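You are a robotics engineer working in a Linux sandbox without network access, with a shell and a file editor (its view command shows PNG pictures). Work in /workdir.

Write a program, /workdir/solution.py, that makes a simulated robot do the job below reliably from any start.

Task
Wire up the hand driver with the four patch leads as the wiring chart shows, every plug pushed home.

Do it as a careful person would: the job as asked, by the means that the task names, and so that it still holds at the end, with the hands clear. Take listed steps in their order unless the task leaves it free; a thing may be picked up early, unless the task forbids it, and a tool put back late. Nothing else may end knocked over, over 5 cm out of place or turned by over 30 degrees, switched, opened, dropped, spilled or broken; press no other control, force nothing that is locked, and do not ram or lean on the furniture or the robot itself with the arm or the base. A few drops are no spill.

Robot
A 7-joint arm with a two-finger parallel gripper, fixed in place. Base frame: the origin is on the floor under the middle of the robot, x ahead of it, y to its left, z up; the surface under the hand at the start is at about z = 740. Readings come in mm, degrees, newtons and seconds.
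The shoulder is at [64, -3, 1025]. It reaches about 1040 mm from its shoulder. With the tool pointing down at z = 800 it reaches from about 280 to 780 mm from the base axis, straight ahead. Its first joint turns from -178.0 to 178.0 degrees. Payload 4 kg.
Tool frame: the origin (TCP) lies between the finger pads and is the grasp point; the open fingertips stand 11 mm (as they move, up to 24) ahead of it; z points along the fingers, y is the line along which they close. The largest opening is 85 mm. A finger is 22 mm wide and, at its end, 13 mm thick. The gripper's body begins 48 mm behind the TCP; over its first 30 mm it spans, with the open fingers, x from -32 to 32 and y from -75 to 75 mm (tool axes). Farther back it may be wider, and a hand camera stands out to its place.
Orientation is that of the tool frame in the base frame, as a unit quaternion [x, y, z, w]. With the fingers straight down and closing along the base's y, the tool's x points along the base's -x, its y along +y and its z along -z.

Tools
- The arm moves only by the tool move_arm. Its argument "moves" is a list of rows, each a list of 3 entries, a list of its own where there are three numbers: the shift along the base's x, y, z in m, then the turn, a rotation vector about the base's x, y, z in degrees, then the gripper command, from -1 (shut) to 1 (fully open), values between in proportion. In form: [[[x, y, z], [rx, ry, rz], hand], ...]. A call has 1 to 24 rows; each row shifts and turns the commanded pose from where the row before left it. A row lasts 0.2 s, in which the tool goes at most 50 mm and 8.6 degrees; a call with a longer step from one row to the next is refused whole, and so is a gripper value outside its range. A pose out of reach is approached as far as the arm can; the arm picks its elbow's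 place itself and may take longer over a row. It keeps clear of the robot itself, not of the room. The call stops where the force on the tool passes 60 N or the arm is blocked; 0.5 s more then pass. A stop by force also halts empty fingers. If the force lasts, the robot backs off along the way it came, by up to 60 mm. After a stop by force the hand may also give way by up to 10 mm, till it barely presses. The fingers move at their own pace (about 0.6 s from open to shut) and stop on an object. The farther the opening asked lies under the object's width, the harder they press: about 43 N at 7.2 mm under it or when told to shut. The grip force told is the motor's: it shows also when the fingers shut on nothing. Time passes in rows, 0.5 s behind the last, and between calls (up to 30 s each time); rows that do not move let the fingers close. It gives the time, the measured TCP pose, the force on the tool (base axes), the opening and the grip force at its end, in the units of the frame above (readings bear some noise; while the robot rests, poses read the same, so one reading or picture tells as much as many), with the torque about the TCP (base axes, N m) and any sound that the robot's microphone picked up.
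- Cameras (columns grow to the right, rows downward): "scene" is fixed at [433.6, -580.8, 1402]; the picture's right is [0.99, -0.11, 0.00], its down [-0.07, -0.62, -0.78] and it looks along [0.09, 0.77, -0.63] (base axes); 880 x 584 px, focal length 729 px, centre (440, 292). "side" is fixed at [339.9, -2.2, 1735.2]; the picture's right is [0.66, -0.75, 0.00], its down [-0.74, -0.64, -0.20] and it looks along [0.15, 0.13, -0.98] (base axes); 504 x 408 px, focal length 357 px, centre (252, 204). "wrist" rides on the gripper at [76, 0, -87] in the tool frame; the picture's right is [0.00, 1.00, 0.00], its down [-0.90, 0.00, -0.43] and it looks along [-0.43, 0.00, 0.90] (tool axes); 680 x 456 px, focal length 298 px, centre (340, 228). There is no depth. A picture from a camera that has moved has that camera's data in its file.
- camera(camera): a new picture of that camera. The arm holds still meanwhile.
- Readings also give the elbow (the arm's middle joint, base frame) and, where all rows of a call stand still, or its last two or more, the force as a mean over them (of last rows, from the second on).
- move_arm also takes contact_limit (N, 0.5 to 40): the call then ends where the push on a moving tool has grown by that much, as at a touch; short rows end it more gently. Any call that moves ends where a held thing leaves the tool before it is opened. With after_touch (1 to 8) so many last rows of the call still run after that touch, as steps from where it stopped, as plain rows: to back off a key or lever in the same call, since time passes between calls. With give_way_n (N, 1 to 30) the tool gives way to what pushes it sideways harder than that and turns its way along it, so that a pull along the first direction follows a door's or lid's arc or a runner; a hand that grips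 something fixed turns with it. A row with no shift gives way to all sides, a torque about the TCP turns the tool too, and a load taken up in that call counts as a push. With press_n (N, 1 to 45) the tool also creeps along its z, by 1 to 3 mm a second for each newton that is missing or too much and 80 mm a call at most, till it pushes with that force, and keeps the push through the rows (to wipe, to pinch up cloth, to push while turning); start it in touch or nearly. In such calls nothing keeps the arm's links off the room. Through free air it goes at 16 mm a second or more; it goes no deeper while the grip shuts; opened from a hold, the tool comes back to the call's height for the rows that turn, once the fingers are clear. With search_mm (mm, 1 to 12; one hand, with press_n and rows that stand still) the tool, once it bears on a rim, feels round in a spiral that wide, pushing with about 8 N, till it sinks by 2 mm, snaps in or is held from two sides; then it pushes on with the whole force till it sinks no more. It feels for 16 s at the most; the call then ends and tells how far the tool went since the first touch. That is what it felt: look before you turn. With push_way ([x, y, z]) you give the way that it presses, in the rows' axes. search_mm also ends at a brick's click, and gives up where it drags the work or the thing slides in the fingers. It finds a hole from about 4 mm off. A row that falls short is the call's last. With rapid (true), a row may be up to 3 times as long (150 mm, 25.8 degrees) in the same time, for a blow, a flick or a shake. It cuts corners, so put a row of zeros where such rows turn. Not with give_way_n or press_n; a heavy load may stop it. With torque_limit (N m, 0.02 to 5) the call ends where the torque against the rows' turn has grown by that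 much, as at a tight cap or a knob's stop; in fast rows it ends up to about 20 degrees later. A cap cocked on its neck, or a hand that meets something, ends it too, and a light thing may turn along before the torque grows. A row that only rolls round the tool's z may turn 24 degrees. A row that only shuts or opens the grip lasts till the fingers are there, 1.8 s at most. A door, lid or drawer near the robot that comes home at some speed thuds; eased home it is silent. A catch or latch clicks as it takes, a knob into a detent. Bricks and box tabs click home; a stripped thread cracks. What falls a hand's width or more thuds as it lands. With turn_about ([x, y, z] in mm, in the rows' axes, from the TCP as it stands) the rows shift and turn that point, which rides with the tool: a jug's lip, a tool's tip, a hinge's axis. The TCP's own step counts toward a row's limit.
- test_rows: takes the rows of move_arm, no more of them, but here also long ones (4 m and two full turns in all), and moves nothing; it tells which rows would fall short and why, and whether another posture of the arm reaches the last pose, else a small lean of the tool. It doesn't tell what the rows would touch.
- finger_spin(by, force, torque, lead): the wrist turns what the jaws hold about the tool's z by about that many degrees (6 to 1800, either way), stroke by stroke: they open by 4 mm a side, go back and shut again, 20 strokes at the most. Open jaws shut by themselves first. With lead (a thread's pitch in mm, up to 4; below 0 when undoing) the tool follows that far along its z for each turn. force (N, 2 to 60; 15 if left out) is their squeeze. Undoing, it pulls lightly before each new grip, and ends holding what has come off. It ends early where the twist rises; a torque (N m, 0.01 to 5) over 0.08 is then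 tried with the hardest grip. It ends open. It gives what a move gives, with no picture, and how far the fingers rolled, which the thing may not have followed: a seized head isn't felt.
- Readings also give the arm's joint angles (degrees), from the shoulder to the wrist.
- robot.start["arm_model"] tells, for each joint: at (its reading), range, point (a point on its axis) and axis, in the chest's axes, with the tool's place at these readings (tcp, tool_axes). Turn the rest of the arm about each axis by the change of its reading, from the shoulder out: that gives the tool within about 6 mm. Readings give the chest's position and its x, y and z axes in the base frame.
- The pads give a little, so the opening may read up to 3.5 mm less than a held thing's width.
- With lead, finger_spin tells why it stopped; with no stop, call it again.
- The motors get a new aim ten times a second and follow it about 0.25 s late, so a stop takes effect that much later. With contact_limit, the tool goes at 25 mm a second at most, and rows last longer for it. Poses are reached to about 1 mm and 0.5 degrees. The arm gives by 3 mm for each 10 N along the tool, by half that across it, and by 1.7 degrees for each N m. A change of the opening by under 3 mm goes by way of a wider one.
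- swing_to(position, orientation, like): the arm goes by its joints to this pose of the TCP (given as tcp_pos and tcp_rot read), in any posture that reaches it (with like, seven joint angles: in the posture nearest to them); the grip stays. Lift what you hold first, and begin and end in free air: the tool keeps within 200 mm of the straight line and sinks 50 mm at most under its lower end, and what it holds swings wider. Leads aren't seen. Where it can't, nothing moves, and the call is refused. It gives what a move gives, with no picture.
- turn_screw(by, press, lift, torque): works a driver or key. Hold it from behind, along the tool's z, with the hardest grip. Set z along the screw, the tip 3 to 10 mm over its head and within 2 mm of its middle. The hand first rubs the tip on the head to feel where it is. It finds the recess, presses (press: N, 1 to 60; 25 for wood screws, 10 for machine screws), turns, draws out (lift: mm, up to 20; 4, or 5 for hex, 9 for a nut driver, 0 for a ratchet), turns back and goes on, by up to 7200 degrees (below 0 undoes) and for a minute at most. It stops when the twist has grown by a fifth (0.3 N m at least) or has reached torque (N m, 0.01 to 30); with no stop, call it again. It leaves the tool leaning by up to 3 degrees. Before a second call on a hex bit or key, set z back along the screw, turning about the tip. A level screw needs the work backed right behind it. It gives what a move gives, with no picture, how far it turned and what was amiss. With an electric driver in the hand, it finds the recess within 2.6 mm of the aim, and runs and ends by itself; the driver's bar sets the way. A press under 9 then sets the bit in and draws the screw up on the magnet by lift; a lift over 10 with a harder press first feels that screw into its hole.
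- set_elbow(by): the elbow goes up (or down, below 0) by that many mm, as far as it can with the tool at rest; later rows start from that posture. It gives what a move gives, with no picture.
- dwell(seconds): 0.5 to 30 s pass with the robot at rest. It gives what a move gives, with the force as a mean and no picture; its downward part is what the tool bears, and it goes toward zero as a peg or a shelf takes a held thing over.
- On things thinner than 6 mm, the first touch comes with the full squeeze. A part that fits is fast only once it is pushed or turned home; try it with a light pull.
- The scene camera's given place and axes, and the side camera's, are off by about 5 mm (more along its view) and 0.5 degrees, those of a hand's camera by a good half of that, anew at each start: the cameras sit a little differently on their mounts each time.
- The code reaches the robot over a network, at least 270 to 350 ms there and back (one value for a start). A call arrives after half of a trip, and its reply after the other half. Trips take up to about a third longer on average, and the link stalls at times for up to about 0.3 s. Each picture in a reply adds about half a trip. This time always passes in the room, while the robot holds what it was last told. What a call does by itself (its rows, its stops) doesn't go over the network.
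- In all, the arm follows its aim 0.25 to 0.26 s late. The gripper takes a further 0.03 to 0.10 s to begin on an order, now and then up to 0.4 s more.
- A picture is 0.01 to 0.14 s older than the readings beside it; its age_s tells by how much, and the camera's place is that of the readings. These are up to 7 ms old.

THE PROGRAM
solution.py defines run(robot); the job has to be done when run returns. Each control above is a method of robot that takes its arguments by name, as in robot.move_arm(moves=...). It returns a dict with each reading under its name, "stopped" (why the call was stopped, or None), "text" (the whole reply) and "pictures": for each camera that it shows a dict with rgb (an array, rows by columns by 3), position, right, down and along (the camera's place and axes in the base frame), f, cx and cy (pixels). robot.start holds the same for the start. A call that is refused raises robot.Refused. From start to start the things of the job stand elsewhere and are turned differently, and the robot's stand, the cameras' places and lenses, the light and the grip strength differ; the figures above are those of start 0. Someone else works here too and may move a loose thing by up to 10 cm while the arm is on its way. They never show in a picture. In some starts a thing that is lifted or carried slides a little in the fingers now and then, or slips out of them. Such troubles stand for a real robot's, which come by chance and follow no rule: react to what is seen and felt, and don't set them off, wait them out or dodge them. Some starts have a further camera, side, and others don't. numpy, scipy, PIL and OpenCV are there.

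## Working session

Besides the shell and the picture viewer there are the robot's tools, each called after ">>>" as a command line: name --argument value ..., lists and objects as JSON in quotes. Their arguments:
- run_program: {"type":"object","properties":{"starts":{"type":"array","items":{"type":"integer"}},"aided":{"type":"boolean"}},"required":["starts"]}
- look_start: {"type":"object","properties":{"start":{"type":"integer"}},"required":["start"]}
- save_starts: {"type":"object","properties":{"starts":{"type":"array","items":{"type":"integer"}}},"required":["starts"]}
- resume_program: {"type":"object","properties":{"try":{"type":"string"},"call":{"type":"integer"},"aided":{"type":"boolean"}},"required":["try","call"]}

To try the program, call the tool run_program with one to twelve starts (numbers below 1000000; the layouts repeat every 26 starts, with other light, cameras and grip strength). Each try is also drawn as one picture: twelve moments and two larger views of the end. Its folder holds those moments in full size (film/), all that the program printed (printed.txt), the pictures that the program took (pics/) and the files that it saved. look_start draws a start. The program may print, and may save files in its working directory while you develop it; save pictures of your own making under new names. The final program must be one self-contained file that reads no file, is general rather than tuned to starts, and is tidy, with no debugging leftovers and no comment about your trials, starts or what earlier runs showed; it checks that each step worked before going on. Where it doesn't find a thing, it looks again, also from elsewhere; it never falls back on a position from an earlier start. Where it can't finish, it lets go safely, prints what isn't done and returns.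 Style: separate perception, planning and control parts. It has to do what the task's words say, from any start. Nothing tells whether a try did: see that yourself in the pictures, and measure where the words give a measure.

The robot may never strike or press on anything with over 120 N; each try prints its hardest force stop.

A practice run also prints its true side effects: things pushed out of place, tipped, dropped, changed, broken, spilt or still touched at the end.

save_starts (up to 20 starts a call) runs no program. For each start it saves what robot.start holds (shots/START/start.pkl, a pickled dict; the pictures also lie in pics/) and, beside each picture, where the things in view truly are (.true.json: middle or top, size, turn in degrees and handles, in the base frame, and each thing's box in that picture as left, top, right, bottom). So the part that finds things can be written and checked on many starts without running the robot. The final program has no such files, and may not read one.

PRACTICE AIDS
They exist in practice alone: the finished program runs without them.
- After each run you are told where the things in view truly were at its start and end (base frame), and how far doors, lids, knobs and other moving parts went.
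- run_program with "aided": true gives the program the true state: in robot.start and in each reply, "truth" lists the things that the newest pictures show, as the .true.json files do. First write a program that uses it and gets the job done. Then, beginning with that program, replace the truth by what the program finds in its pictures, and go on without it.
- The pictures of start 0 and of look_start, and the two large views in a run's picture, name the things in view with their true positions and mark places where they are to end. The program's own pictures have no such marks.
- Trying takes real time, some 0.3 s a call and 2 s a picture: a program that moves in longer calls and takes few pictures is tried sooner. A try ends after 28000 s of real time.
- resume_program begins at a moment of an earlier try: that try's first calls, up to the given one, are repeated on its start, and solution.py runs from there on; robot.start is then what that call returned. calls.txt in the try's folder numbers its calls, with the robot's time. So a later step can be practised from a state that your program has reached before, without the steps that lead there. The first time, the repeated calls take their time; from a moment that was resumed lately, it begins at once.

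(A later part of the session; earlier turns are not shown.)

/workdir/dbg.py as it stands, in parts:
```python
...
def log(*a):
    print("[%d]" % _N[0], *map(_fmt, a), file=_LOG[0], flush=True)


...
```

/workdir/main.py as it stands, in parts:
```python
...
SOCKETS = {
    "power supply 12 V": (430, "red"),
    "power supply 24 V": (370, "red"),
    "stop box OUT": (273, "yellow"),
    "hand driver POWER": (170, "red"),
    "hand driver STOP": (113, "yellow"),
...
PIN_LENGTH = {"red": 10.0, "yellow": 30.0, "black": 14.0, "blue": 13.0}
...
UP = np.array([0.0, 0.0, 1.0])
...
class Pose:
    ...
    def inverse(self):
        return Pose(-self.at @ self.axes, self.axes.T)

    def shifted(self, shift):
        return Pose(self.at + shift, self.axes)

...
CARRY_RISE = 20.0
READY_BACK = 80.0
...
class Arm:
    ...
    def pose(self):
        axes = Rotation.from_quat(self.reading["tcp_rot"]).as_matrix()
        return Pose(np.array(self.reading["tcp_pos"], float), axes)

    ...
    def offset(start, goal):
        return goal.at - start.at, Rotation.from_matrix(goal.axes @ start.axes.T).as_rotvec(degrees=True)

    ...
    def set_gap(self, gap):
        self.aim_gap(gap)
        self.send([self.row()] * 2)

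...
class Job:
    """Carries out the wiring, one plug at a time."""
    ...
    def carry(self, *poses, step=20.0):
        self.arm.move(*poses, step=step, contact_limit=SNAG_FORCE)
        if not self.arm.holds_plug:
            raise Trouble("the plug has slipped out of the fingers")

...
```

```bash
cd /workdir && cat > x3.py <<'E'
# fault injection: drop the plug at a random point of the carry, four times a run
ROUNDS = 36
_insert = Job.insert
_left = [4]
_rng = [None]
def _i(self, name, held):
    arm, plan, ahead = self.arm, self.plan, self.ahead
    if _rng[0] is None: _rng[0] = np.random.default_rng(int(abs(arm.mount).sum() * 1e4))
    if _left[0] and _rng[0].random() < 0.5:
        _left[0] -= 1
        seat = plan.seat(name)
        ready = (seat @ held.inverse()).shifted(-READY_BACK * ahead + 3 * UP)
        lifted = arm.pose.shifted((ready.at[2] + CARRY_RISE - arm.pose.at[2]) * UP - 6 * ahead)
        top = ready.shifted(CARRY_RISE * UP)
        k = _rng[0].choice([0.3, 0.7, 1.0, 2.0])
        shift, rot = arm.offset(lifted, top)
        mid = Pose(lifted.at + min(k, 1) * shift, Rotation.from_rotvec(min(k, 1) * rot, degrees=True).as_matrix() @ lifted.axes)
        self.carry(lifted, mid)
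        if k == 2.0: self.carry(ready, ready.shifted((READY_BACK - PIN_LENGTH[SOCKETS[name][1]] - 8) * ahead))
        log("FAULT drop", name, k)
        arm.set_gap(24); arm.set_gap(0)
        self.carry(arm.pose.shifted(UP))
    return _insert(self, name, held)
Job.insert = _i
E
cat main.py dbg.py x3.py > solution.py; python -c "import solution"
```

```text
(no output)
```

>>> run_program --starts '[48,26,31,32,34,37,42,45]'

```text
start 48: the program ran to its end; ended at 532 s after 250 calls; force stops 0; side effects: none; picture: runs/017_start48/film.png
truly, at the start (base frame, mm): red patch lead middle [468.0, 312.0, 743.0]; red plug middle [537.0, 416.0, 748.0], turned -57.0 degrees; red plug middle [591.0, 332.0, 748.0], turned -57.0 degrees; yellow patch lead middle [440.0, 176.0, 743.0]; yellow plug middle [561.0, 234.0, 748.0], turned -87.0 degrees; yellow plug middle [567.0, 134.0, 748.0], turned -87.0 degrees; black patch lead middle [380.0, 62.0, 744.0]; black plug middle [459.0, 161.0, 748.0], turned -61.0 degrees; black plug middle [506.0, 73.0, 748.0], turned -62.0 degrees; blue patch lead middle [456.0, -116.0, 743.0]; blue plug middle [572.0, -65.0, 748.0], turned -90.0 degrees; blue plug middle [572.0, -165.0, 748.0], turned -90.0 degrees
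truly, at the end (base frame, mm): red patch lead middle [504.0, 286.0, 759.0]; red plug middle [609.0, 385.0, 777.0], turned -90.0 degrees; red plug middle [609.0, 185.0, 777.0], turned -90.0 degrees; yellow patch lead middle [500.0, 206.0, 757.0]; yellow plug middle [620.0, 288.0, 776.0], turned -90.0 degrees; yellow plug middle [619.0, 128.0, 776.0], turned -90.0 degrees; black patch lead middle [503.0, -22.0, 758.0]; black plug middle [612.0, 72.0, 776.0], turned -90.0 degrees; black plug middle [612.0, -117.0, 776.0], turned -90.0 degrees; blue patch lead middle [505.0, -88.0, 758.0]; blue plug middle [611.0, 15.0, 777.0], turned -90.0 degrees; blue plug middle [611.0, -192.0, 776.0], turned -90.0 degrees
All four leads are plugged in.

start 26: the program ran to its end; ended at 600 s after 283 calls; force stops 0; side effects: none; picture: runs/017_start26/film.png
truly, at the start (base frame, mm): red patch lead middle [520.0, 277.0, 744.0]; red plug middle [609.0, 366.0, 748.0], turned -68.0 degrees; red plug middle [643.0, 273.0, 748.0], turned -69.0 degrees; yellow patch lead middle [493.0, 167.0, 744.0]; yellow plug middle [613.0, 221.0, 748.0], turned -89.0 degrees; yellow plug middle [621.0, 122.0, 748.0], turned -88.0 degrees; black patch lead middle [436.0, 149.0, 745.0]; black plug middle [562.0, 163.0, 748.0], turned -105.0 degrees; black plug middle [533.0, 68.0, 748.0], turned -107.0 degrees; blue patch lead middle [450.0, -113.0, 743.0]; blue plug middle [564.0, -60.0, 748.0], turned -89.0 degrees; blue plug middle [567.0, -160.0, 748.0], turned -89.0 degrees
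truly, at the end (base frame, mm): red patch lead middle [555.0, 284.0, 758.0]; red plug middle [659.0, 385.0, 777.0], turned -90.0 degrees; red plug middle [659.0, 185.0, 776.0], turned -90.0 degrees; yellow patch lead middle [550.0, 207.0, 757.0]; yellow plug middle [670.0, 288.0, 776.0], turned -90.0 degrees; yellow plug middle [670.0, 128.0, 776.0], turned -90.0 degrees; black patch lead middle [553.0, -23.0, 757.0]; black plug middle [662.0, 72.0, 776.0], turned -90.0 degrees; black plug middle [662.0, -117.0, 776.0], turned -90.0 degrees; blue patch lead middle [556.0, -87.0, 758.0]; blue plug middle [661.0, 15.0, 777.0], turned -90.0 degrees; blue plug middle [661.0, -192.0, 777.0], turned -90.0 degrees
All four leads are plugged in.

start 31: the program ran to its end; ended at 582 s after 267 calls; force stops 0; side effects: none; picture: runs/017_start31/film.png
truly, at the start (base frame, mm): red patch lead middle [358.0, 372.0, 743.0]; red plug middle [482.0, 387.0, 748.0], turned -106.0 degrees; red plug middle [454.0, 292.0, 748.0], turned -106.0 degrees; yellow patch lead middle [481.0, 218.0, 744.0]; yellow plug middle [576.0, 318.0, 748.0], turned -64.0 degrees; yellow plug middle [611.0, 225.0, 748.0], turned -63.0 degrees; black patch lead middle [495.0, 113.0, 744.0]; black plug middle [599.0, 175.0, 748.0], turned -85.0 degrees; black plug middle [621.0, 80.0, 748.0], turned -83.0 degrees; blue patch lead middle [418.0, 104.0, 744.0]; blue plug middle [557.0, 119.0, 748.0], turned -99.0 degrees; blue plug middle [504.0, 35.0, 748.0], turned -100.0 degrees
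truly, at the end (base frame, mm): red patch lead middle [554.0, 385.0, 759.0]; red plug middle [659.0, 485.0, 777.0], turned -90.0 degrees; red plug middle [659.0, 285.0, 777.0], turned -90.0 degrees; yellow patch lead middle [567.0, 269.0, 760.0]; yellow plug middle [670.0, 388.0, 776.0], turned -90.0 degrees; yellow plug middle [670.0, 228.0, 776.0], turned -90.0 degrees; black patch lead middle [558.0, 98.0, 757.0]; black plug middle [662.0, 172.0, 776.0], turned -90.0 degrees; black plug middle [662.0, -17.0, 776.0], turned -90.0 degrees; blue patch lead middle [555.0, 12.0, 758.0]; blue plug middle [661.0, 115.0, 777.0], turned -90.0 degrees; blue plug middle [661.0, -92.0, 776.0], turned -90.0 degrees
All four leads are plugged in.

start 32: the program ran to its end; ended at 528 s after 238 calls; force stops 0; side effects: none; picture: runs/017_start32/film.png
truly, at the start (base frame, mm): red patch lead middle [415.0, 349.0, 743.0]; red plug middle [524.0, 410.0, 748.0], turned -84.0 degrees; red plug middle [534.0, 311.0, 748.0], turned -84.0 degrees; yellow patch lead middle [438.0, 226.0, 743.0]; yellow plug middle [569.0, 257.0, 748.0], turned -99.0 degrees; yellow plug middle [554.0, 158.0, 748.0], turned -99.0 degrees; black patch lead middle [434.0, 14.0, 744.0]; black plug middle [548.0, 69.0, 748.0], turned -88.0 degrees; black plug middle [553.0, -31.0, 748.0], turned -87.0 degrees; blue patch lead middle [347.0, -63.0, 743.0]; blue plug middle [463.0, -10.0, 748.0], turned -91.0 degrees; blue plug middle [462.0, -111.0, 748.0], turned -91.0 degrees
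truly, at the end (base frame, mm): red patch lead middle [504.0, 285.0, 759.0]; red plug middle [609.0, 385.0, 776.0], turned -90.0 degrees; red plug middle [609.0, 185.0, 777.0], turned -90.0 degrees; yellow patch lead middle [501.0, 208.0, 756.0]; yellow plug middle [620.0, 288.0, 776.0], turned -90.0 degrees; yellow plug middle [620.0, 128.0, 776.0], turned -90.0 degrees; black patch lead middle [503.0, -22.0, 758.0]; black plug middle [612.0, 72.0, 776.0], turned -90.0 degrees; black plug middle [612.0, -117.0, 776.0], turned -90.0 degrees; blue patch lead middle [506.0, -88.0, 758.0]; blue plug middle [611.0, 15.0, 777.0], turned -90.0 degrees; blue plug middle [611.0, -192.0, 777.0], turned -90.0 degrees
All four leads are plugged in.

start 34: the program ran to its end; ended at 567 s after 271 calls; force stops 0; side effects: none; picture: runs/017_start34/film.png
truly, at the start (base frame, mm): red patch lead middle [369.0, 291.0, 744.0]; red plug middle [469.0, 367.0, 748.0], turned -76.0 degrees; red plug middle [493.0, 264.0, 748.0], turned -80.0 degrees; yellow patch lead middle [451.0, 379.0, 743.0]; yellow plug middle [582.0, 407.0, 748.0], turned -100.0 degrees; yellow plug middle [565.0, 309.0, 748.0], turned -99.0 degrees; black patch lead middle [441.0, 126.0, 744.0]; black plug middle [558.0, 172.0, 748.0], turned -93.0 degrees; black plug middle [556.0, 72.0, 748.0], turned -94.0 degrees; blue patch lead middle [432.0, 80.0, 743.0]; blue plug middle [554.0, 113.0, 748.0], turned -98.0 degrees; blue plug middle [540.0, 14.0, 748.0], turned -98.0 degrees
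truly, at the end (base frame, mm): red patch lead middle [505.0, 384.0, 759.0]; red plug middle [610.0, 485.0, 777.0], turned -90.0 degrees; red plug middle [609.0, 285.0, 777.0], turned -90.0 degrees; yellow patch lead middle [500.0, 309.0, 757.0]; yellow plug middle [620.0, 388.0, 776.0], turned -90.0 degrees; yellow plug middle [620.0, 228.0, 776.0], turned -90.0 degrees; black patch lead middle [503.0, 76.0, 757.0]; black plug middle [612.0, 172.0, 776.0], turned -90.0 degrees; black plug middle [612.0, -17.0, 776.0], turned -90.0 degrees; blue patch lead middle [505.0, 12.0, 760.0]; blue plug middle [611.0, 115.0, 777.0], turned -90.0 degrees; blue plug middle [611.0, -92.0, 777.0], turned -90.0 degrees
All four leads are plugged in.

start 37: the program ran to its end; ended at 542 s after 251 calls; force stops 0; side effects: none; picture: runs/017_start37/film.png
truly, at the start (base frame, mm): red patch lead middle [361.0, 286.0, 743.0]; red plug middle [467.0, 350.0, 748.0], turned -83.0 degrees; red plug middle [480.0, 251.0, 748.0], turned -83.0 degrees; yellow patch lead middle [495.0, 287.0, 743.0]; yellow plug middle [623.0, 347.0, 748.0], turned -96.0 degrees; yellow plug middle [612.0, 248.0, 748.0], turned -96.0 degrees; black patch lead middle [425.0, 107.0, 743.0]; black plug middle [530.0, 177.0, 748.0], turned -80.0 degrees; black plug middle [549.0, 79.0, 748.0], turned -80.0 degrees; blue patch lead middle [437.0, -33.0, 743.0]; blue plug middle [552.0, 19.0, 748.0], turned -89.0 degrees; blue plug middle [553.0, -81.0, 748.0], turned -89.0 degrees
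truly, at the end (base frame, mm): red patch lead middle [554.0, 385.0, 759.0]; red plug middle [660.0, 485.0, 776.0], turned -90.0 degrees; red plug middle [659.0, 285.0, 777.0], turned -90.0 degrees; yellow patch lead middle [552.0, 292.0, 758.0]; yellow plug middle [670.0, 388.0, 776.0], turned -90.0 degrees; yellow plug middle [670.0, 228.0, 776.0], turned -90.0 degrees; black patch lead middle [553.0, 77.0, 757.0]; black plug middle [662.0, 172.0, 776.0], turned -90.0 degrees; black plug middle [662.0, -17.0, 776.0], turned -90.0 degrees; blue patch lead middle [556.0, 12.0, 758.0]; blue plug middle [661.0, 115.0, 776.0], turned -90.0 degrees; blue plug middle [661.0, -92.0, 777.0], turned -90.0 degrees
All four leads are plugged in.

start 42: the program ran to its end; ended at 559 s after 266 calls; force stops 0; side effects: none; picture: runs/017_start42/film.png
truly, at the start (base frame, mm): red patch lead middle [390.0, 357.0, 744.0]; red plug middle [474.0, 448.0, 748.0], turned -66.0 degrees; red plug middle [514.0, 359.0, 748.0], turned -67.0 degrees; yellow patch lead middle [421.0, 274.0, 744.0]; yellow plug middle [554.0, 291.0, 748.0], turned -102.0 degrees; yellow plug middle [528.0, 195.0, 748.0], turned -105.0 degrees; black patch lead middle [418.0, 87.0, 743.0]; black plug middle [536.0, 132.0, 748.0], turned -93.0 degrees; black plug middle [532.0, 32.0, 748.0], turned -93.0 degrees; blue patch lead middle [385.0, -67.0, 743.0]; blue plug middle [510.0, -55.0, 748.0], turned -108.0 degrees; blue plug middle [479.0, -150.0, 748.0], turned -108.0 degrees
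truly, at the end (base frame, mm): red patch lead middle [504.0, 334.0, 759.0]; red plug middle [609.0, 435.0, 777.0], turned -90.0 degrees; red plug middle [609.0, 235.0, 777.0], turned -90.0 degrees; yellow patch lead middle [500.0, 259.0, 757.0]; yellow plug middle [620.0, 338.0, 776.0], turned -90.0 degrees; yellow plug middle [620.0, 178.0, 776.0], turned -90.0 degrees; black patch lead middle [503.0, 27.0, 757.0]; black plug middle [612.0, 122.0, 776.0], turned -90.0 degrees; black plug middle [612.0, -67.0, 776.0], turned -90.0 degrees; blue patch lead middle [506.0, -37.0, 758.0]; blue plug middle [611.0, 65.0, 777.0], turned -90.0 degrees; blue plug middle [611.0, -142.0, 776.0], turned -90.0 degrees
All four leads are plugged in.

start 45: the program ran to its end; ended at 552 s after 243 calls; force stops 0; side effects: none; picture: runs/017_start45/film.png
truly, at the start (base frame, mm): red patch lead middle [452.0, 456.0, 743.0]; red plug middle [577.0, 463.0, 748.0], turned -110.0 degrees; red plug middle [542.0, 370.0, 748.0], turned -110.0 degrees; yellow patch lead middle [402.0, 302.0, 743.0]; yellow plug middle [532.0, 268.0, 748.0], turned -127.0 degrees; yellow plug middle [472.0, 188.0, 748.0], turned -127.0 degrees; black patch lead middle [407.0, 43.0, 743.0]; black plug middle [501.0, 128.0, 748.0], turned -71.0 degrees; black plug middle [533.0, 33.0, 748.0], turned -71.0 degrees; blue patch lead middle [312.0, -16.0, 744.0]; blue plug middle [409.0, 63.0, 748.0], turned -74.0 degrees; blue plug middle [437.0, -33.0, 748.0], turned -74.0 degrees
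truly, at the end (base frame, mm): red patch lead middle [504.0, 334.0, 759.0]; red plug middle [610.0, 435.0, 776.0], turned -90.0 degrees; red plug middle [609.0, 235.0, 776.0], turned -91.0 degrees; yellow patch lead middle [501.0, 261.0, 756.0]; yellow plug middle [620.0, 338.0, 776.0], turned -90.0 degrees; yellow plug middle [620.0, 178.0, 776.0], turned -90.0 degrees; black patch lead middle [503.0, 26.0, 757.0]; black plug middle [612.0, 122.0, 776.0], turned -90.0 degrees; black plug middle [612.0, -67.0, 776.0], turned -90.0 degrees; blue patch lead middle [505.0, -38.0, 760.0]; blue plug middle [611.0, 65.0, 776.0], turned -90.0 degrees; blue plug middle [611.0, -142.0, 777.0], turned -90.0 degrees
All four leads are plugged in.
```

```bash
cd /workdir && grep -c FAULT runs/017_*/log.txt | tr '\n' ' '; echo; grep -E "TROUBLE|shift|behind|refused|slid in|None$" runs/017_*/log.txt | grep -v "slipped out" | cut -c6-190; python build.py && cp final.py solution.py && python -c "import solution" && grep -nE "print|open\(|log\b|#" solution.py | cut -c1-150
```

```text
runs/017_start26/log.txt:4 runs/017_start31/log.txt:4 runs/017_start32/log.txt:3 runs/017_start34/log.txt:4 runs/017_start37/log.txt:4 runs/017_start42/log.txt:4 runs/017_start45/log.txt:4 runs/017_start48/log.txt:4 
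017_start26/log.txt:[103] shift <[565.6 133.5 747. ] [33.6  0.   0. ]> grip [-82.27  -3.46  17.6 ] [ 177.7    0.  -180. ] by [-16.   -47.37   0.  ] 0.00 1.00
017_start26/log.txt:[205] TROUBLE hand driver WRIST the plug has slid in the fingers
017_start31/log.txt:[120] shift <[603.6  93.5 747.1] [33.9 -0.  -0. ]> grip [-86.2   -1.12  17.6 ] [-178.77   -0.    180.  ] by [-19.26 -72.48   0.  ] 0.00 1.00
017_start34/log.txt:[165] shift <[526.5 133.  747.5] [49.5  0.   0. ]> grip [13.   0.  21.6] [-180.    0. -180.] by [-6.68 18.85  0.  ] -49.51 20.00
017_start37/log.txt:[176] shift <[629.9 -43.  746.8] [-13.9  -0.    0. ]> grip [-121.55    5.37   17.6 ] [ 174.44   -0.   -180.  ] by [-46.83 -17.53   0.  ] 0.00 1.00
017_start48/log.txt:[1] refused
1439 lines; longest 120 0 over 120
20:# ------------------------------------------------------------------ equipment
22:# The wiring chart: the two sockets that each lead joins.
30:# The labelled sockets: place along the row of boxes (to the left) and kind of plug.
106:# ----------------------------------------------------------------- perception
172:        # The top of a black plug may shine inside its dark rim.
246:    alike = abs(np.log(np.array([area for _, area in holes])[:, None] / sizes)) < 0.45
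584:# ------------------------------------------------------------------- planning
589:# Places along the plug for the fingers' middle, with their drawback: to push it in, or only to shift it.
595:# Places along a hemmed-in plug where the open fingers may come down, to slide to its middle from there.
597:# How far the fingertips go under a plug's axis: with nothing beside it, to pass over cables, if it sags in its socket.
601:# Corners of the hand in the tool frame: fingers, their links, the body and the camera.
946:# -------------------------------------------------------------------- control
949:# With the hand nearly in line with the forearm, the wrist can turn over in little room.
1166:                # The trace has cut a loop short where the lead touches itself.
1186:            # It is caught up in something and has to be drawn out by its cable.
1430:        print("Gave up:", trouble)
1435:        print("Not plugged in:", ", ".join(sorted(WANTED - job.plugged)))
1437:        print("Not every plug could be confirmed as pushed home.")
1439:        print("All four leads are plugged in.")
```

>>> run_program --starts '[2600,2601,2602,2603,2604,2605,2606,2607,2608,2609,2610,2611]'

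```text
start 2600: the program ran to its end; ended at 409 s after 184 calls; force stops 0; side effects: none; picture: runs/018_start2600/film.png
truly, at the start (base frame, mm): red patch lead middle [520.0, 277.0, 744.0]; red plug middle [609.0, 366.0, 748.0], turned -68.0 degrees; red plug middle [643.0, 273.0, 748.0], turned -69.0 degrees; yellow patch lead middle [493.0, 167.0, 744.0]; yellow plug middle [613.0, 221.0, 748.0], turned -89.0 degrees; yellow plug middle [621.0, 122.0, 748.0], turned -88.0 degrees; black patch lead middle [436.0, 149.0, 745.0]; black plug middle [562.0, 163.0, 748.0], turned -105.0 degrees; black plug middle [533.0, 68.0, 748.0], turned -107.0 degrees; blue patch lead middle [450.0, -113.0, 743.0]; blue plug middle [564.0, -60.0, 748.0], turned -89.0 degrees; blue plug middle [567.0, -160.0, 748.0], turned -89.0 degrees
truly, at the end (base frame, mm): red patch lead middle [555.0, 284.0, 759.0]; red plug middle [659.0, 385.0, 777.0], turned -90.0 degrees; red plug middle [659.0, 185.0, 777.0], turned -90.0 degrees; yellow patch lead middle [550.0, 209.0, 758.0]; yellow plug middle [670.0, 288.0, 776.0], turned -90.0 degrees; yellow plug middle [670.0, 128.0, 776.0], turned -90.0 degrees; black patch lead middle [553.0, -24.0, 758.0]; black plug middle [662.0, 72.0, 776.0], turned -90.0 degrees; black plug middle [662.0, -117.0, 776.0], turned -90.0 degrees; blue patch lead middle [555.0, -89.0, 758.0]; blue plug middle [661.0, 15.0, 777.0], turned -90.0 degrees; blue plug middle [661.0, -192.0, 776.0], turned -90.0 degrees
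All four leads are plugged in.

start 2601: the program ran to its end; ended at 434 s after 189 calls; force stops 0; side effects: none; picture: runs/018_start2601/film.png
truly, at the start (base frame, mm): red patch lead middle [376.0, 505.0, 743.0]; red plug middle [498.0, 482.0, 748.0], turned -124.0 degrees; red plug middle [441.0, 399.0, 748.0], turned -124.0 degrees; yellow patch lead middle [363.0, 291.0, 743.0]; yellow plug middle [489.0, 335.0, 748.0], turned -93.0 degrees; yellow plug middle [484.0, 235.0, 748.0], turned -93.0 degrees; black patch lead middle [339.0, 180.0, 743.0]; black plug middle [466.0, 179.0, 748.0], turned -114.0 degrees; black plug middle [426.0, 87.0, 748.0], turned -114.0 degrees; blue patch lead middle [375.0, -112.0, 743.0]; blue plug middle [445.0, -7.0, 748.0], turned -57.0 degrees; blue plug middle [499.0, -91.0, 748.0], turned -57.0 degrees
truly, at the end (base frame, mm): red patch lead middle [454.0, 386.0, 759.0]; red plug middle [559.0, 485.0, 777.0], turned -90.0 degrees; red plug middle [560.0, 285.0, 776.0], turned -90.0 degrees; yellow patch lead middle [451.0, 307.0, 757.0]; yellow plug middle [570.0, 388.0, 776.0], turned -90.0 degrees; yellow plug middle [570.0, 228.0, 776.0], turned -90.0 degrees; black patch lead middle [453.0, 78.0, 758.0]; black plug middle [562.0, 172.0, 776.0], turned -90.0 degrees; black plug middle [562.0, -17.0, 776.0], turned -90.0 degrees; blue patch lead middle [456.0, 11.0, 758.0]; blue plug middle [561.0, 115.0, 777.0], turned -90.0 degrees; blue plug middle [561.0, -92.0, 776.0], turned -90.0 degrees
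All four leads are plugged in.

start 2602: the program ran to its end; ended at 543 s after 236 calls; force stops 0; side effects: none; picture: runs/018_start2602/film.png
truly, at the start (base frame, mm): red patch lead middle [313.0, 417.0, 744.0]; red plug middle [436.0, 441.0, 748.0], turned -102.0 degrees; red plug middle [413.0, 344.0, 748.0], turned -103.0 degrees; yellow patch lead middle [405.0, 444.0, 743.0]; yellow plug middle [540.0, 440.0, 748.0], turned -114.0 degrees; yellow plug middle [499.0, 348.0, 748.0], turned -114.0 degrees; black patch lead middle [387.0, 181.0, 743.0]; black plug middle [510.0, 211.0, 748.0], turned -100.0 degrees; black plug middle [494.0, 112.0, 748.0], turned -100.0 degrees; blue patch lead middle [327.0, 57.0, 743.0]; blue plug middle [453.0, 62.0, 748.0], turned -111.0 degrees; blue plug middle [418.0, -31.0, 748.0], turned -111.0 degrees
truly, at the end (base frame, mm): red patch lead middle [454.0, 436.0, 758.0]; red plug middle [559.0, 535.0, 776.0], turned -90.0 degrees; red plug middle [559.0, 335.0, 777.0], turned -90.0 degrees; yellow patch lead middle [450.0, 357.0, 757.0]; yellow plug middle [570.0, 438.0, 776.0], turned -90.0 degrees; yellow plug middle [570.0, 278.0, 776.0], turned -90.0 degrees; black patch lead middle [453.0, 129.0, 757.0]; black plug middle [562.0, 222.0, 776.0], turned -90.0 degrees; black plug middle [562.0, 33.0, 776.0], turned -90.0 degrees; blue patch lead middle [455.0, 61.0, 759.0]; blue plug middle [561.0, 165.0, 776.0], turned -90.0 degrees; blue plug middle [561.0, -41.0, 777.0], turned -91.0 degrees
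All four leads are plugged in.

start 2603: the program ran to its end; ended at 422 s after 197 calls; force stops 0; side effects: none; picture: runs/018_start2603/film.png
truly, at the start (base frame, mm): red patch lead middle [268.0, 210.0, 744.0]; red plug middle [349.0, 307.0, 748.0], turned -64.0 degrees; red plug middle [392.0, 209.0, 748.0], turned -64.0 degrees; yellow patch lead middle [382.0, 220.0, 744.0]; yellow plug middle [507.0, 261.0, 748.0], turned -96.0 degrees; yellow plug middle [506.0, 161.0, 748.0], turned -95.0 degrees; black patch lead middle [359.0, 194.0, 743.0]; black plug middle [485.0, 207.0, 748.0], turned -110.0 degrees; black plug middle [454.0, 111.0, 748.0], turned -107.0 degrees; blue patch lead middle [354.0, -116.0, 743.0]; blue plug middle [458.0, -45.0, 748.0], turned -79.0 degrees; blue plug middle [477.0, -144.0, 748.0], turned -79.0 degrees
truly, at the end (base frame, mm): red patch lead middle [455.0, 334.0, 758.0]; red plug middle [559.0, 435.0, 777.0], turned -90.0 degrees; red plug middle [559.0, 235.0, 776.0], turned -90.0 degrees; yellow patch lead middle [458.0, 231.0, 757.0]; yellow plug middle [570.0, 338.0, 776.0], turned -90.0 degrees; yellow plug middle [570.0, 178.0, 776.0], turned -90.0 degrees; black patch lead middle [467.0, 60.0, 759.0]; black plug middle [562.0, 122.0, 776.0], turned -90.0 degrees; black plug middle [562.0, -67.0, 776.0], turned -90.0 degrees; blue patch lead middle [456.0, -40.0, 757.0]; blue plug middle [561.0, 65.0, 776.0], turned -90.0 degrees; blue plug middle [561.0, -142.0, 776.0], turned -90.0 degrees
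All four leads are plugged in.

start 2604: the program ran to its end; ended at 457 s after 209 calls; force stops 0; side effects: none; picture: runs/018_start2604/film.png
truly, at the start (base frame, mm): red patch lead middle [453.0, 337.0, 744.0]; red plug middle [555.0, 409.0, 748.0], turned -82.0 degrees; red plug middle [575.0, 310.0, 748.0], turned -78.0 degrees; yellow patch lead middle [457.0, 306.0, 743.0]; yellow plug middle [579.0, 362.0, 748.0], turned -87.0 degrees; yellow plug middle [583.0, 262.0, 748.0], turned -87.0 degrees; black patch lead middle [432.0, 184.0, 744.0]; black plug middle [552.0, 224.0, 748.0], turned -95.0 degrees; black plug middle [544.0, 124.0, 748.0], turned -95.0 degrees; blue patch lead middle [503.0, 118.0, 743.0]; blue plug middle [614.0, 179.0, 748.0], turned -85.0 degrees; blue plug middle [623.0, 79.0, 748.0], turned -85.0 degrees
truly, at the end (base frame, mm): red patch lead middle [554.0, 434.0, 759.0]; red plug middle [659.0, 535.0, 777.0], turned -90.0 degrees; red plug middle [659.0, 335.0, 776.0], turned -90.0 degrees; yellow patch lead middle [551.0, 361.0, 755.0]; yellow plug middle [670.0, 438.0, 776.0], turned -90.0 degrees; yellow plug middle [670.0, 278.0, 776.0], turned -90.0 degrees; black patch lead middle [553.0, 125.0, 757.0]; black plug middle [662.0, 222.0, 776.0], turned -90.0 degrees; black plug middle [662.0, 33.0, 776.0], turned -90.0 degrees; blue patch lead middle [555.0, 62.0, 760.0]; blue plug middle [661.0, 165.0, 777.0], turned -90.0 degrees; blue plug middle [661.0, -42.0, 777.0], turned -90.0 degrees
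All four leads are plugged in.

start 2605: the program ran to its end; ended at 423 s after 186 calls; force stops 0; side effects: none; picture: runs/018_start2605/film.png
truly, at the start (base frame, mm): red patch lead middle [358.0, 372.0, 743.0]; red plug middle [482.0, 387.0, 748.0], turned -106.0 degrees; red plug middle [454.0, 292.0, 748.0], turned -106.0 degrees; yellow patch lead middle [481.0, 218.0, 744.0]; yellow plug middle [576.0, 318.0, 748.0], turned -64.0 degrees; yellow plug middle [611.0, 225.0, 748.0], turned -63.0 degrees; black patch lead middle [495.0, 113.0, 744.0]; black plug middle [599.0, 175.0, 748.0], turned -85.0 degrees; black plug middle [621.0, 80.0, 748.0], turned -83.0 degrees; blue patch lead middle [418.0, 104.0, 744.0]; blue plug middle [557.0, 119.0, 748.0], turned -99.0 degrees; blue plug middle [504.0, 35.0, 748.0], turned -100.0 degrees
truly, at the end (base frame, mm): red patch lead middle [555.0, 385.0, 759.0]; red plug middle [659.0, 485.0, 777.0], turned -90.0 degrees; red plug middle [659.0, 285.0, 777.0], turned -90.0 degrees; yellow patch lead middle [559.0, 281.0, 757.0]; yellow plug middle [670.0, 388.0, 776.0], turned -90.0 degrees; yellow plug middle [670.0, 228.0, 776.0], turned -90.0 degrees; black patch lead middle [566.0, 109.0, 758.0]; black plug middle [662.0, 172.0, 776.0], turned -90.0 degrees; black plug middle [662.0, -17.0, 776.0], turned -91.0 degrees; blue patch lead middle [555.0, 11.0, 758.0]; blue plug middle [661.0, 115.0, 777.0], turned -90.0 degrees; blue plug middle [661.0, -92.0, 776.0], turned -91.0 degrees
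All four leads are plugged in.

start 2606: the program ran to its end; ended at 422 s after 191 calls; force stops 0; side effects: none; picture: runs/018_start2606/film.png
truly, at the start (base frame, mm): red patch lead middle [415.0, 349.0, 743.0]; red plug middle [524.0, 410.0, 748.0], turned -84.0 degrees; red plug middle [534.0, 311.0, 748.0], turned -84.0 degrees; yellow patch lead middle [438.0, 226.0, 743.0]; yellow plug middle [569.0, 257.0, 748.0], turned -99.0 degrees; yellow plug middle [554.0, 158.0, 748.0], turned -99.0 degrees; black patch lead middle [434.0, 14.0, 744.0]; black plug middle [548.0, 69.0, 748.0], turned -88.0 degrees; black plug middle [553.0, -31.0, 748.0], turned -87.0 degrees; blue patch lead middle [347.0, -63.0, 743.0]; blue plug middle [463.0, -10.0, 748.0], turned -91.0 degrees; blue plug middle [462.0, -111.0, 748.0], turned -91.0 degrees
truly, at the end (base frame, mm): red patch lead middle [504.0, 286.0, 759.0]; red plug middle [609.0, 385.0, 777.0], turned -90.0 degrees; red plug middle [609.0, 185.0, 777.0], turned -90.0 degrees; yellow patch lead middle [501.0, 206.0, 757.0]; yellow plug middle [620.0, 288.0, 776.0], turned -90.0 degrees; yellow plug middle [620.0, 128.0, 776.0], turned -90.0 degrees; black patch lead middle [503.0, -23.0, 757.0]; black plug middle [612.0, 72.0, 776.0], turned -90.0 degrees; black plug middle [612.0, -117.0, 776.0], turned -90.0 degrees; blue patch lead middle [505.0, -87.0, 758.0]; blue plug middle [611.0, 15.0, 776.0], turned -90.0 degrees; blue plug middle [611.0, -192.0, 777.0], turned -90.0 degrees
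All four leads are plugged in.

start 2607: the program ran to its end; ended at 429 s after 192 calls; force stops 0; side effects: none; picture: runs/018_start2607/film.png
truly, at the start (base frame, mm): red patch lead middle [409.0, 415.0, 743.0]; red plug middle [515.0, 481.0, 748.0], turned -82.0 degrees; red plug middle [529.0, 382.0, 748.0], turned -82.0 degrees; yellow patch lead middle [374.0, 272.0, 743.0]; yellow plug middle [500.0, 319.0, 748.0], turned -91.0 degrees; yellow plug middle [497.0, 219.0, 748.0], turned -91.0 degrees; black patch lead middle [449.0, 119.0, 743.0]; black plug middle [565.0, 168.0, 748.0], turned -90.0 degrees; black plug middle [565.0, 68.0, 748.0], turned -90.0 degrees; blue patch lead middle [361.0, 35.0, 744.0]; blue plug middle [489.0, 47.0, 748.0], turned -107.0 degrees; blue plug middle [453.0, -48.0, 748.0], turned -110.0 degrees; wiring chart middle [833.0, 199.0, 913.0], turned -87.0 degrees
truly, at the end (base frame, mm): red patch lead middle [504.0, 384.0, 760.0]; red plug middle [609.0, 485.0, 777.0], turned -90.0 degrees; red plug middle [610.0, 285.0, 776.0], turned -90.0 degrees; yellow patch lead middle [501.0, 311.0, 756.0]; yellow plug middle [620.0, 388.0, 776.0], turned -90.0 degrees; yellow plug middle [620.0, 228.0, 776.0], turned -90.0 degrees; black patch lead middle [503.0, 78.0, 758.0]; black plug middle [612.0, 172.0, 776.0], turned -90.0 degrees; black plug middle [612.0, -17.0, 776.0], turned -90.0 degrees; blue patch lead middle [506.0, 11.0, 758.0]; blue plug middle [611.0, 115.0, 777.0], turned -90.0 degrees; blue plug middle [611.0, -92.0, 776.0], turned -90.0 degrees
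All four leads are plugged in.

start 2608: the program ran to its end; ended at 431 s after 200 calls; force stops 0; side effects: none; picture: runs/018_start2608/film.png
truly, at the start (base frame, mm): red patch lead middle [369.0, 291.0, 744.0]; red plug middle [469.0, 367.0, 748.0], turned -76.0 degrees; red plug middle [493.0, 264.0, 748.0], turned -80.0 degrees; yellow patch lead middle [451.0, 379.0, 743.0]; yellow plug middle [582.0, 407.0, 748.0], turned -100.0 degrees; yellow plug middle [565.0, 309.0, 748.0], turned -99.0 degrees; black patch lead middle [441.0, 126.0, 744.0]; black plug middle [558.0, 172.0, 748.0], turned -93.0 degrees; black plug middle [556.0, 72.0, 748.0], turned -94.0 degrees; blue patch lead middle [432.0, 80.0, 743.0]; blue plug middle [554.0, 113.0, 748.0], turned -98.0 degrees; blue plug middle [540.0, 14.0, 748.0], turned -98.0 degrees
truly, at the end (base frame, mm): red patch lead middle [504.0, 386.0, 758.0]; red plug middle [609.0, 485.0, 777.0], turned -90.0 degrees; red plug middle [609.0, 285.0, 776.0], turned -90.0 degrees; yellow patch lead middle [500.0, 307.0, 757.0]; yellow plug middle [620.0, 388.0, 776.0], turned -90.0 degrees; yellow plug middle [620.0, 228.0, 776.0], turned -90.0 degrees; black patch lead middle [503.0, 78.0, 758.0]; black plug middle [612.0, 172.0, 776.0], turned -90.0 degrees; black plug middle [612.0, -17.0, 776.0], turned -90.0 degrees; blue patch lead middle [505.0, 13.0, 758.0]; blue plug middle [611.0, 115.0, 776.0], turned -90.0 degrees; blue plug middle [611.0, -92.0, 777.0], turned -91.0 degrees
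All four leads are plugged in.

start 2609: the program ran to its end; ended at 404 s after 184 calls; force stops 0; side effects: none; picture: runs/018_start2609/film.png
truly, at the start (base frame, mm): red patch lead middle [365.0, 209.0, 743.0]; red plug middle [473.0, 271.0, 748.0], turned -84.0 degrees; red plug middle [484.0, 171.0, 748.0], turned -84.0 degrees; yellow patch lead middle [413.0, 163.0, 744.0]; yellow plug middle [534.0, 222.0, 748.0], turned -86.0 degrees; yellow plug middle [541.0, 122.0, 748.0], turned -86.0 degrees; black patch lead middle [452.0, 31.0, 744.0]; black plug middle [574.0, 68.0, 748.0], turned -96.0 degrees; black plug middle [561.0, -30.0, 748.0], turned -95.0 degrees; blue patch lead middle [355.0, -30.0, 743.0]; blue plug middle [478.0, 1.0, 748.0], turned -103.0 degrees; blue plug middle [460.0, -103.0, 748.0], turned -100.0 degrees
truly, at the end (base frame, mm): red patch lead middle [504.0, 286.0, 759.0]; red plug middle [609.0, 385.0, 777.0], turned -90.0 degrees; red plug middle [609.0, 185.0, 777.0], turned -90.0 degrees; yellow patch lead middle [500.0, 207.0, 757.0]; yellow plug middle [620.0, 288.0, 776.0], turned -90.0 degrees; yellow plug middle [620.0, 128.0, 776.0], turned -90.0 degrees; black patch lead middle [503.0, -22.0, 758.0]; black plug middle [612.0, 72.0, 776.0], turned -90.0 degrees; black plug middle [611.0, -117.0, 776.0], turned -90.0 degrees; blue patch lead middle [506.0, -88.0, 758.0]; blue plug middle [611.0, 15.0, 776.0], turned -90.0 degrees; blue plug middle [611.0, -192.0, 777.0], turned -90.0 degrees
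All four leads are plugged in.

start 2610: the program ran to its end; ended at 472 s after 199 calls; force stops 0; side effects: none; picture: runs/018_start2610/film.png
truly, at the start (base frame, mm): red patch lead middle [277.0, 320.0, 744.0]; red plug middle [401.0, 321.0, 748.0], turned -113.0 degrees; red plug middle [362.0, 229.0, 748.0], turned -113.0 degrees; yellow patch lead middle [345.0, 220.0, 743.0]; yellow plug middle [472.0, 264.0, 748.0], turned -93.0 degrees; yellow plug middle [467.0, 164.0, 748.0], turned -93.0 degrees; black patch lead middle [354.0, 18.0, 744.0]; black plug middle [426.0, 113.0, 748.0], turned -54.0 degrees; black plug middle [485.0, 32.0, 748.0], turned -54.0 degrees; blue patch lead middle [300.0, 14.0, 743.0]; blue plug middle [416.0, 64.0, 748.0], turned -90.0 degrees; blue plug middle [416.0, -36.0, 748.0], turned -90.0 degrees
truly, at the end (base frame, mm): red patch lead middle [454.0, 334.0, 760.0]; red plug middle [559.0, 435.0, 777.0], turned -90.0 degrees; red plug middle [559.0, 235.0, 777.0], turned -90.0 degrees; yellow patch lead middle [450.0, 257.0, 757.0]; yellow plug middle [570.0, 338.0, 776.0], turned -90.0 degrees; yellow plug middle [570.0, 178.0, 776.0], turned -90.0 degrees; black patch lead middle [454.0, 31.0, 757.0]; black plug middle [562.0, 122.0, 776.0], turned -90.0 degrees; black plug middle [562.0, -67.0, 776.0], turned -90.0 degrees; blue patch lead middle [455.0, -39.0, 759.0]; blue plug middle [561.0, 65.0, 777.0], turned -90.0 degrees; blue plug middle [561.0, -142.0, 776.0], turned -91.0 degrees
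All four leads are plugged in.

start 2611: the program ran to its end; ended at 425 s after 186 calls; force stops 0; side effects: none; picture: runs/018_start2611/film.png
truly, at the start (base frame, mm): red patch lead middle [361.0, 286.0, 743.0]; red plug middle [467.0, 350.0, 748.0], turned -83.0 degrees; red plug middle [480.0, 251.0, 748.0], turned -83.0 degrees; yellow patch lead middle [495.0, 287.0, 743.0]; yellow plug middle [623.0, 347.0, 748.0], turned -96.0 degrees; yellow plug middle [612.0, 248.0, 748.0], turned -96.0 degrees; black patch lead middle [425.0, 107.0, 743.0]; black plug middle [530.0, 177.0, 748.0], turned -80.0 degrees; black plug middle [549.0, 79.0, 748.0], turned -80.0 degrees; blue patch lead middle [437.0, -33.0, 743.0]; blue plug middle [552.0, 19.0, 748.0], turned -89.0 degrees; blue plug middle [553.0, -81.0, 748.0], turned -89.0 degrees
truly, at the end (base frame, mm): red patch lead middle [554.0, 386.0, 759.0]; red plug middle [659.0, 485.0, 777.0], turned -90.0 degrees; red plug middle [659.0, 285.0, 777.0], turned -90.0 degrees; yellow patch lead middle [553.0, 291.0, 758.0]; yellow plug middle [670.0, 388.0, 776.0], turned -90.0 degrees; yellow plug middle [670.0, 228.0, 776.0], turned -90.0 degrees; black patch lead middle [553.0, 77.0, 758.0]; black plug middle [662.0, 172.0, 776.0], turned -90.0 degrees; black plug middle [662.0, -17.0, 776.0], turned -90.0 degrees; blue patch lead middle [556.0, 13.0, 758.0]; blue plug middle [661.0, 115.0, 776.0], turned -90.0 degrees; blue plug middle [661.0, -92.0, 777.0], turned -90.0 degrees
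All four leads are plugged in.
```

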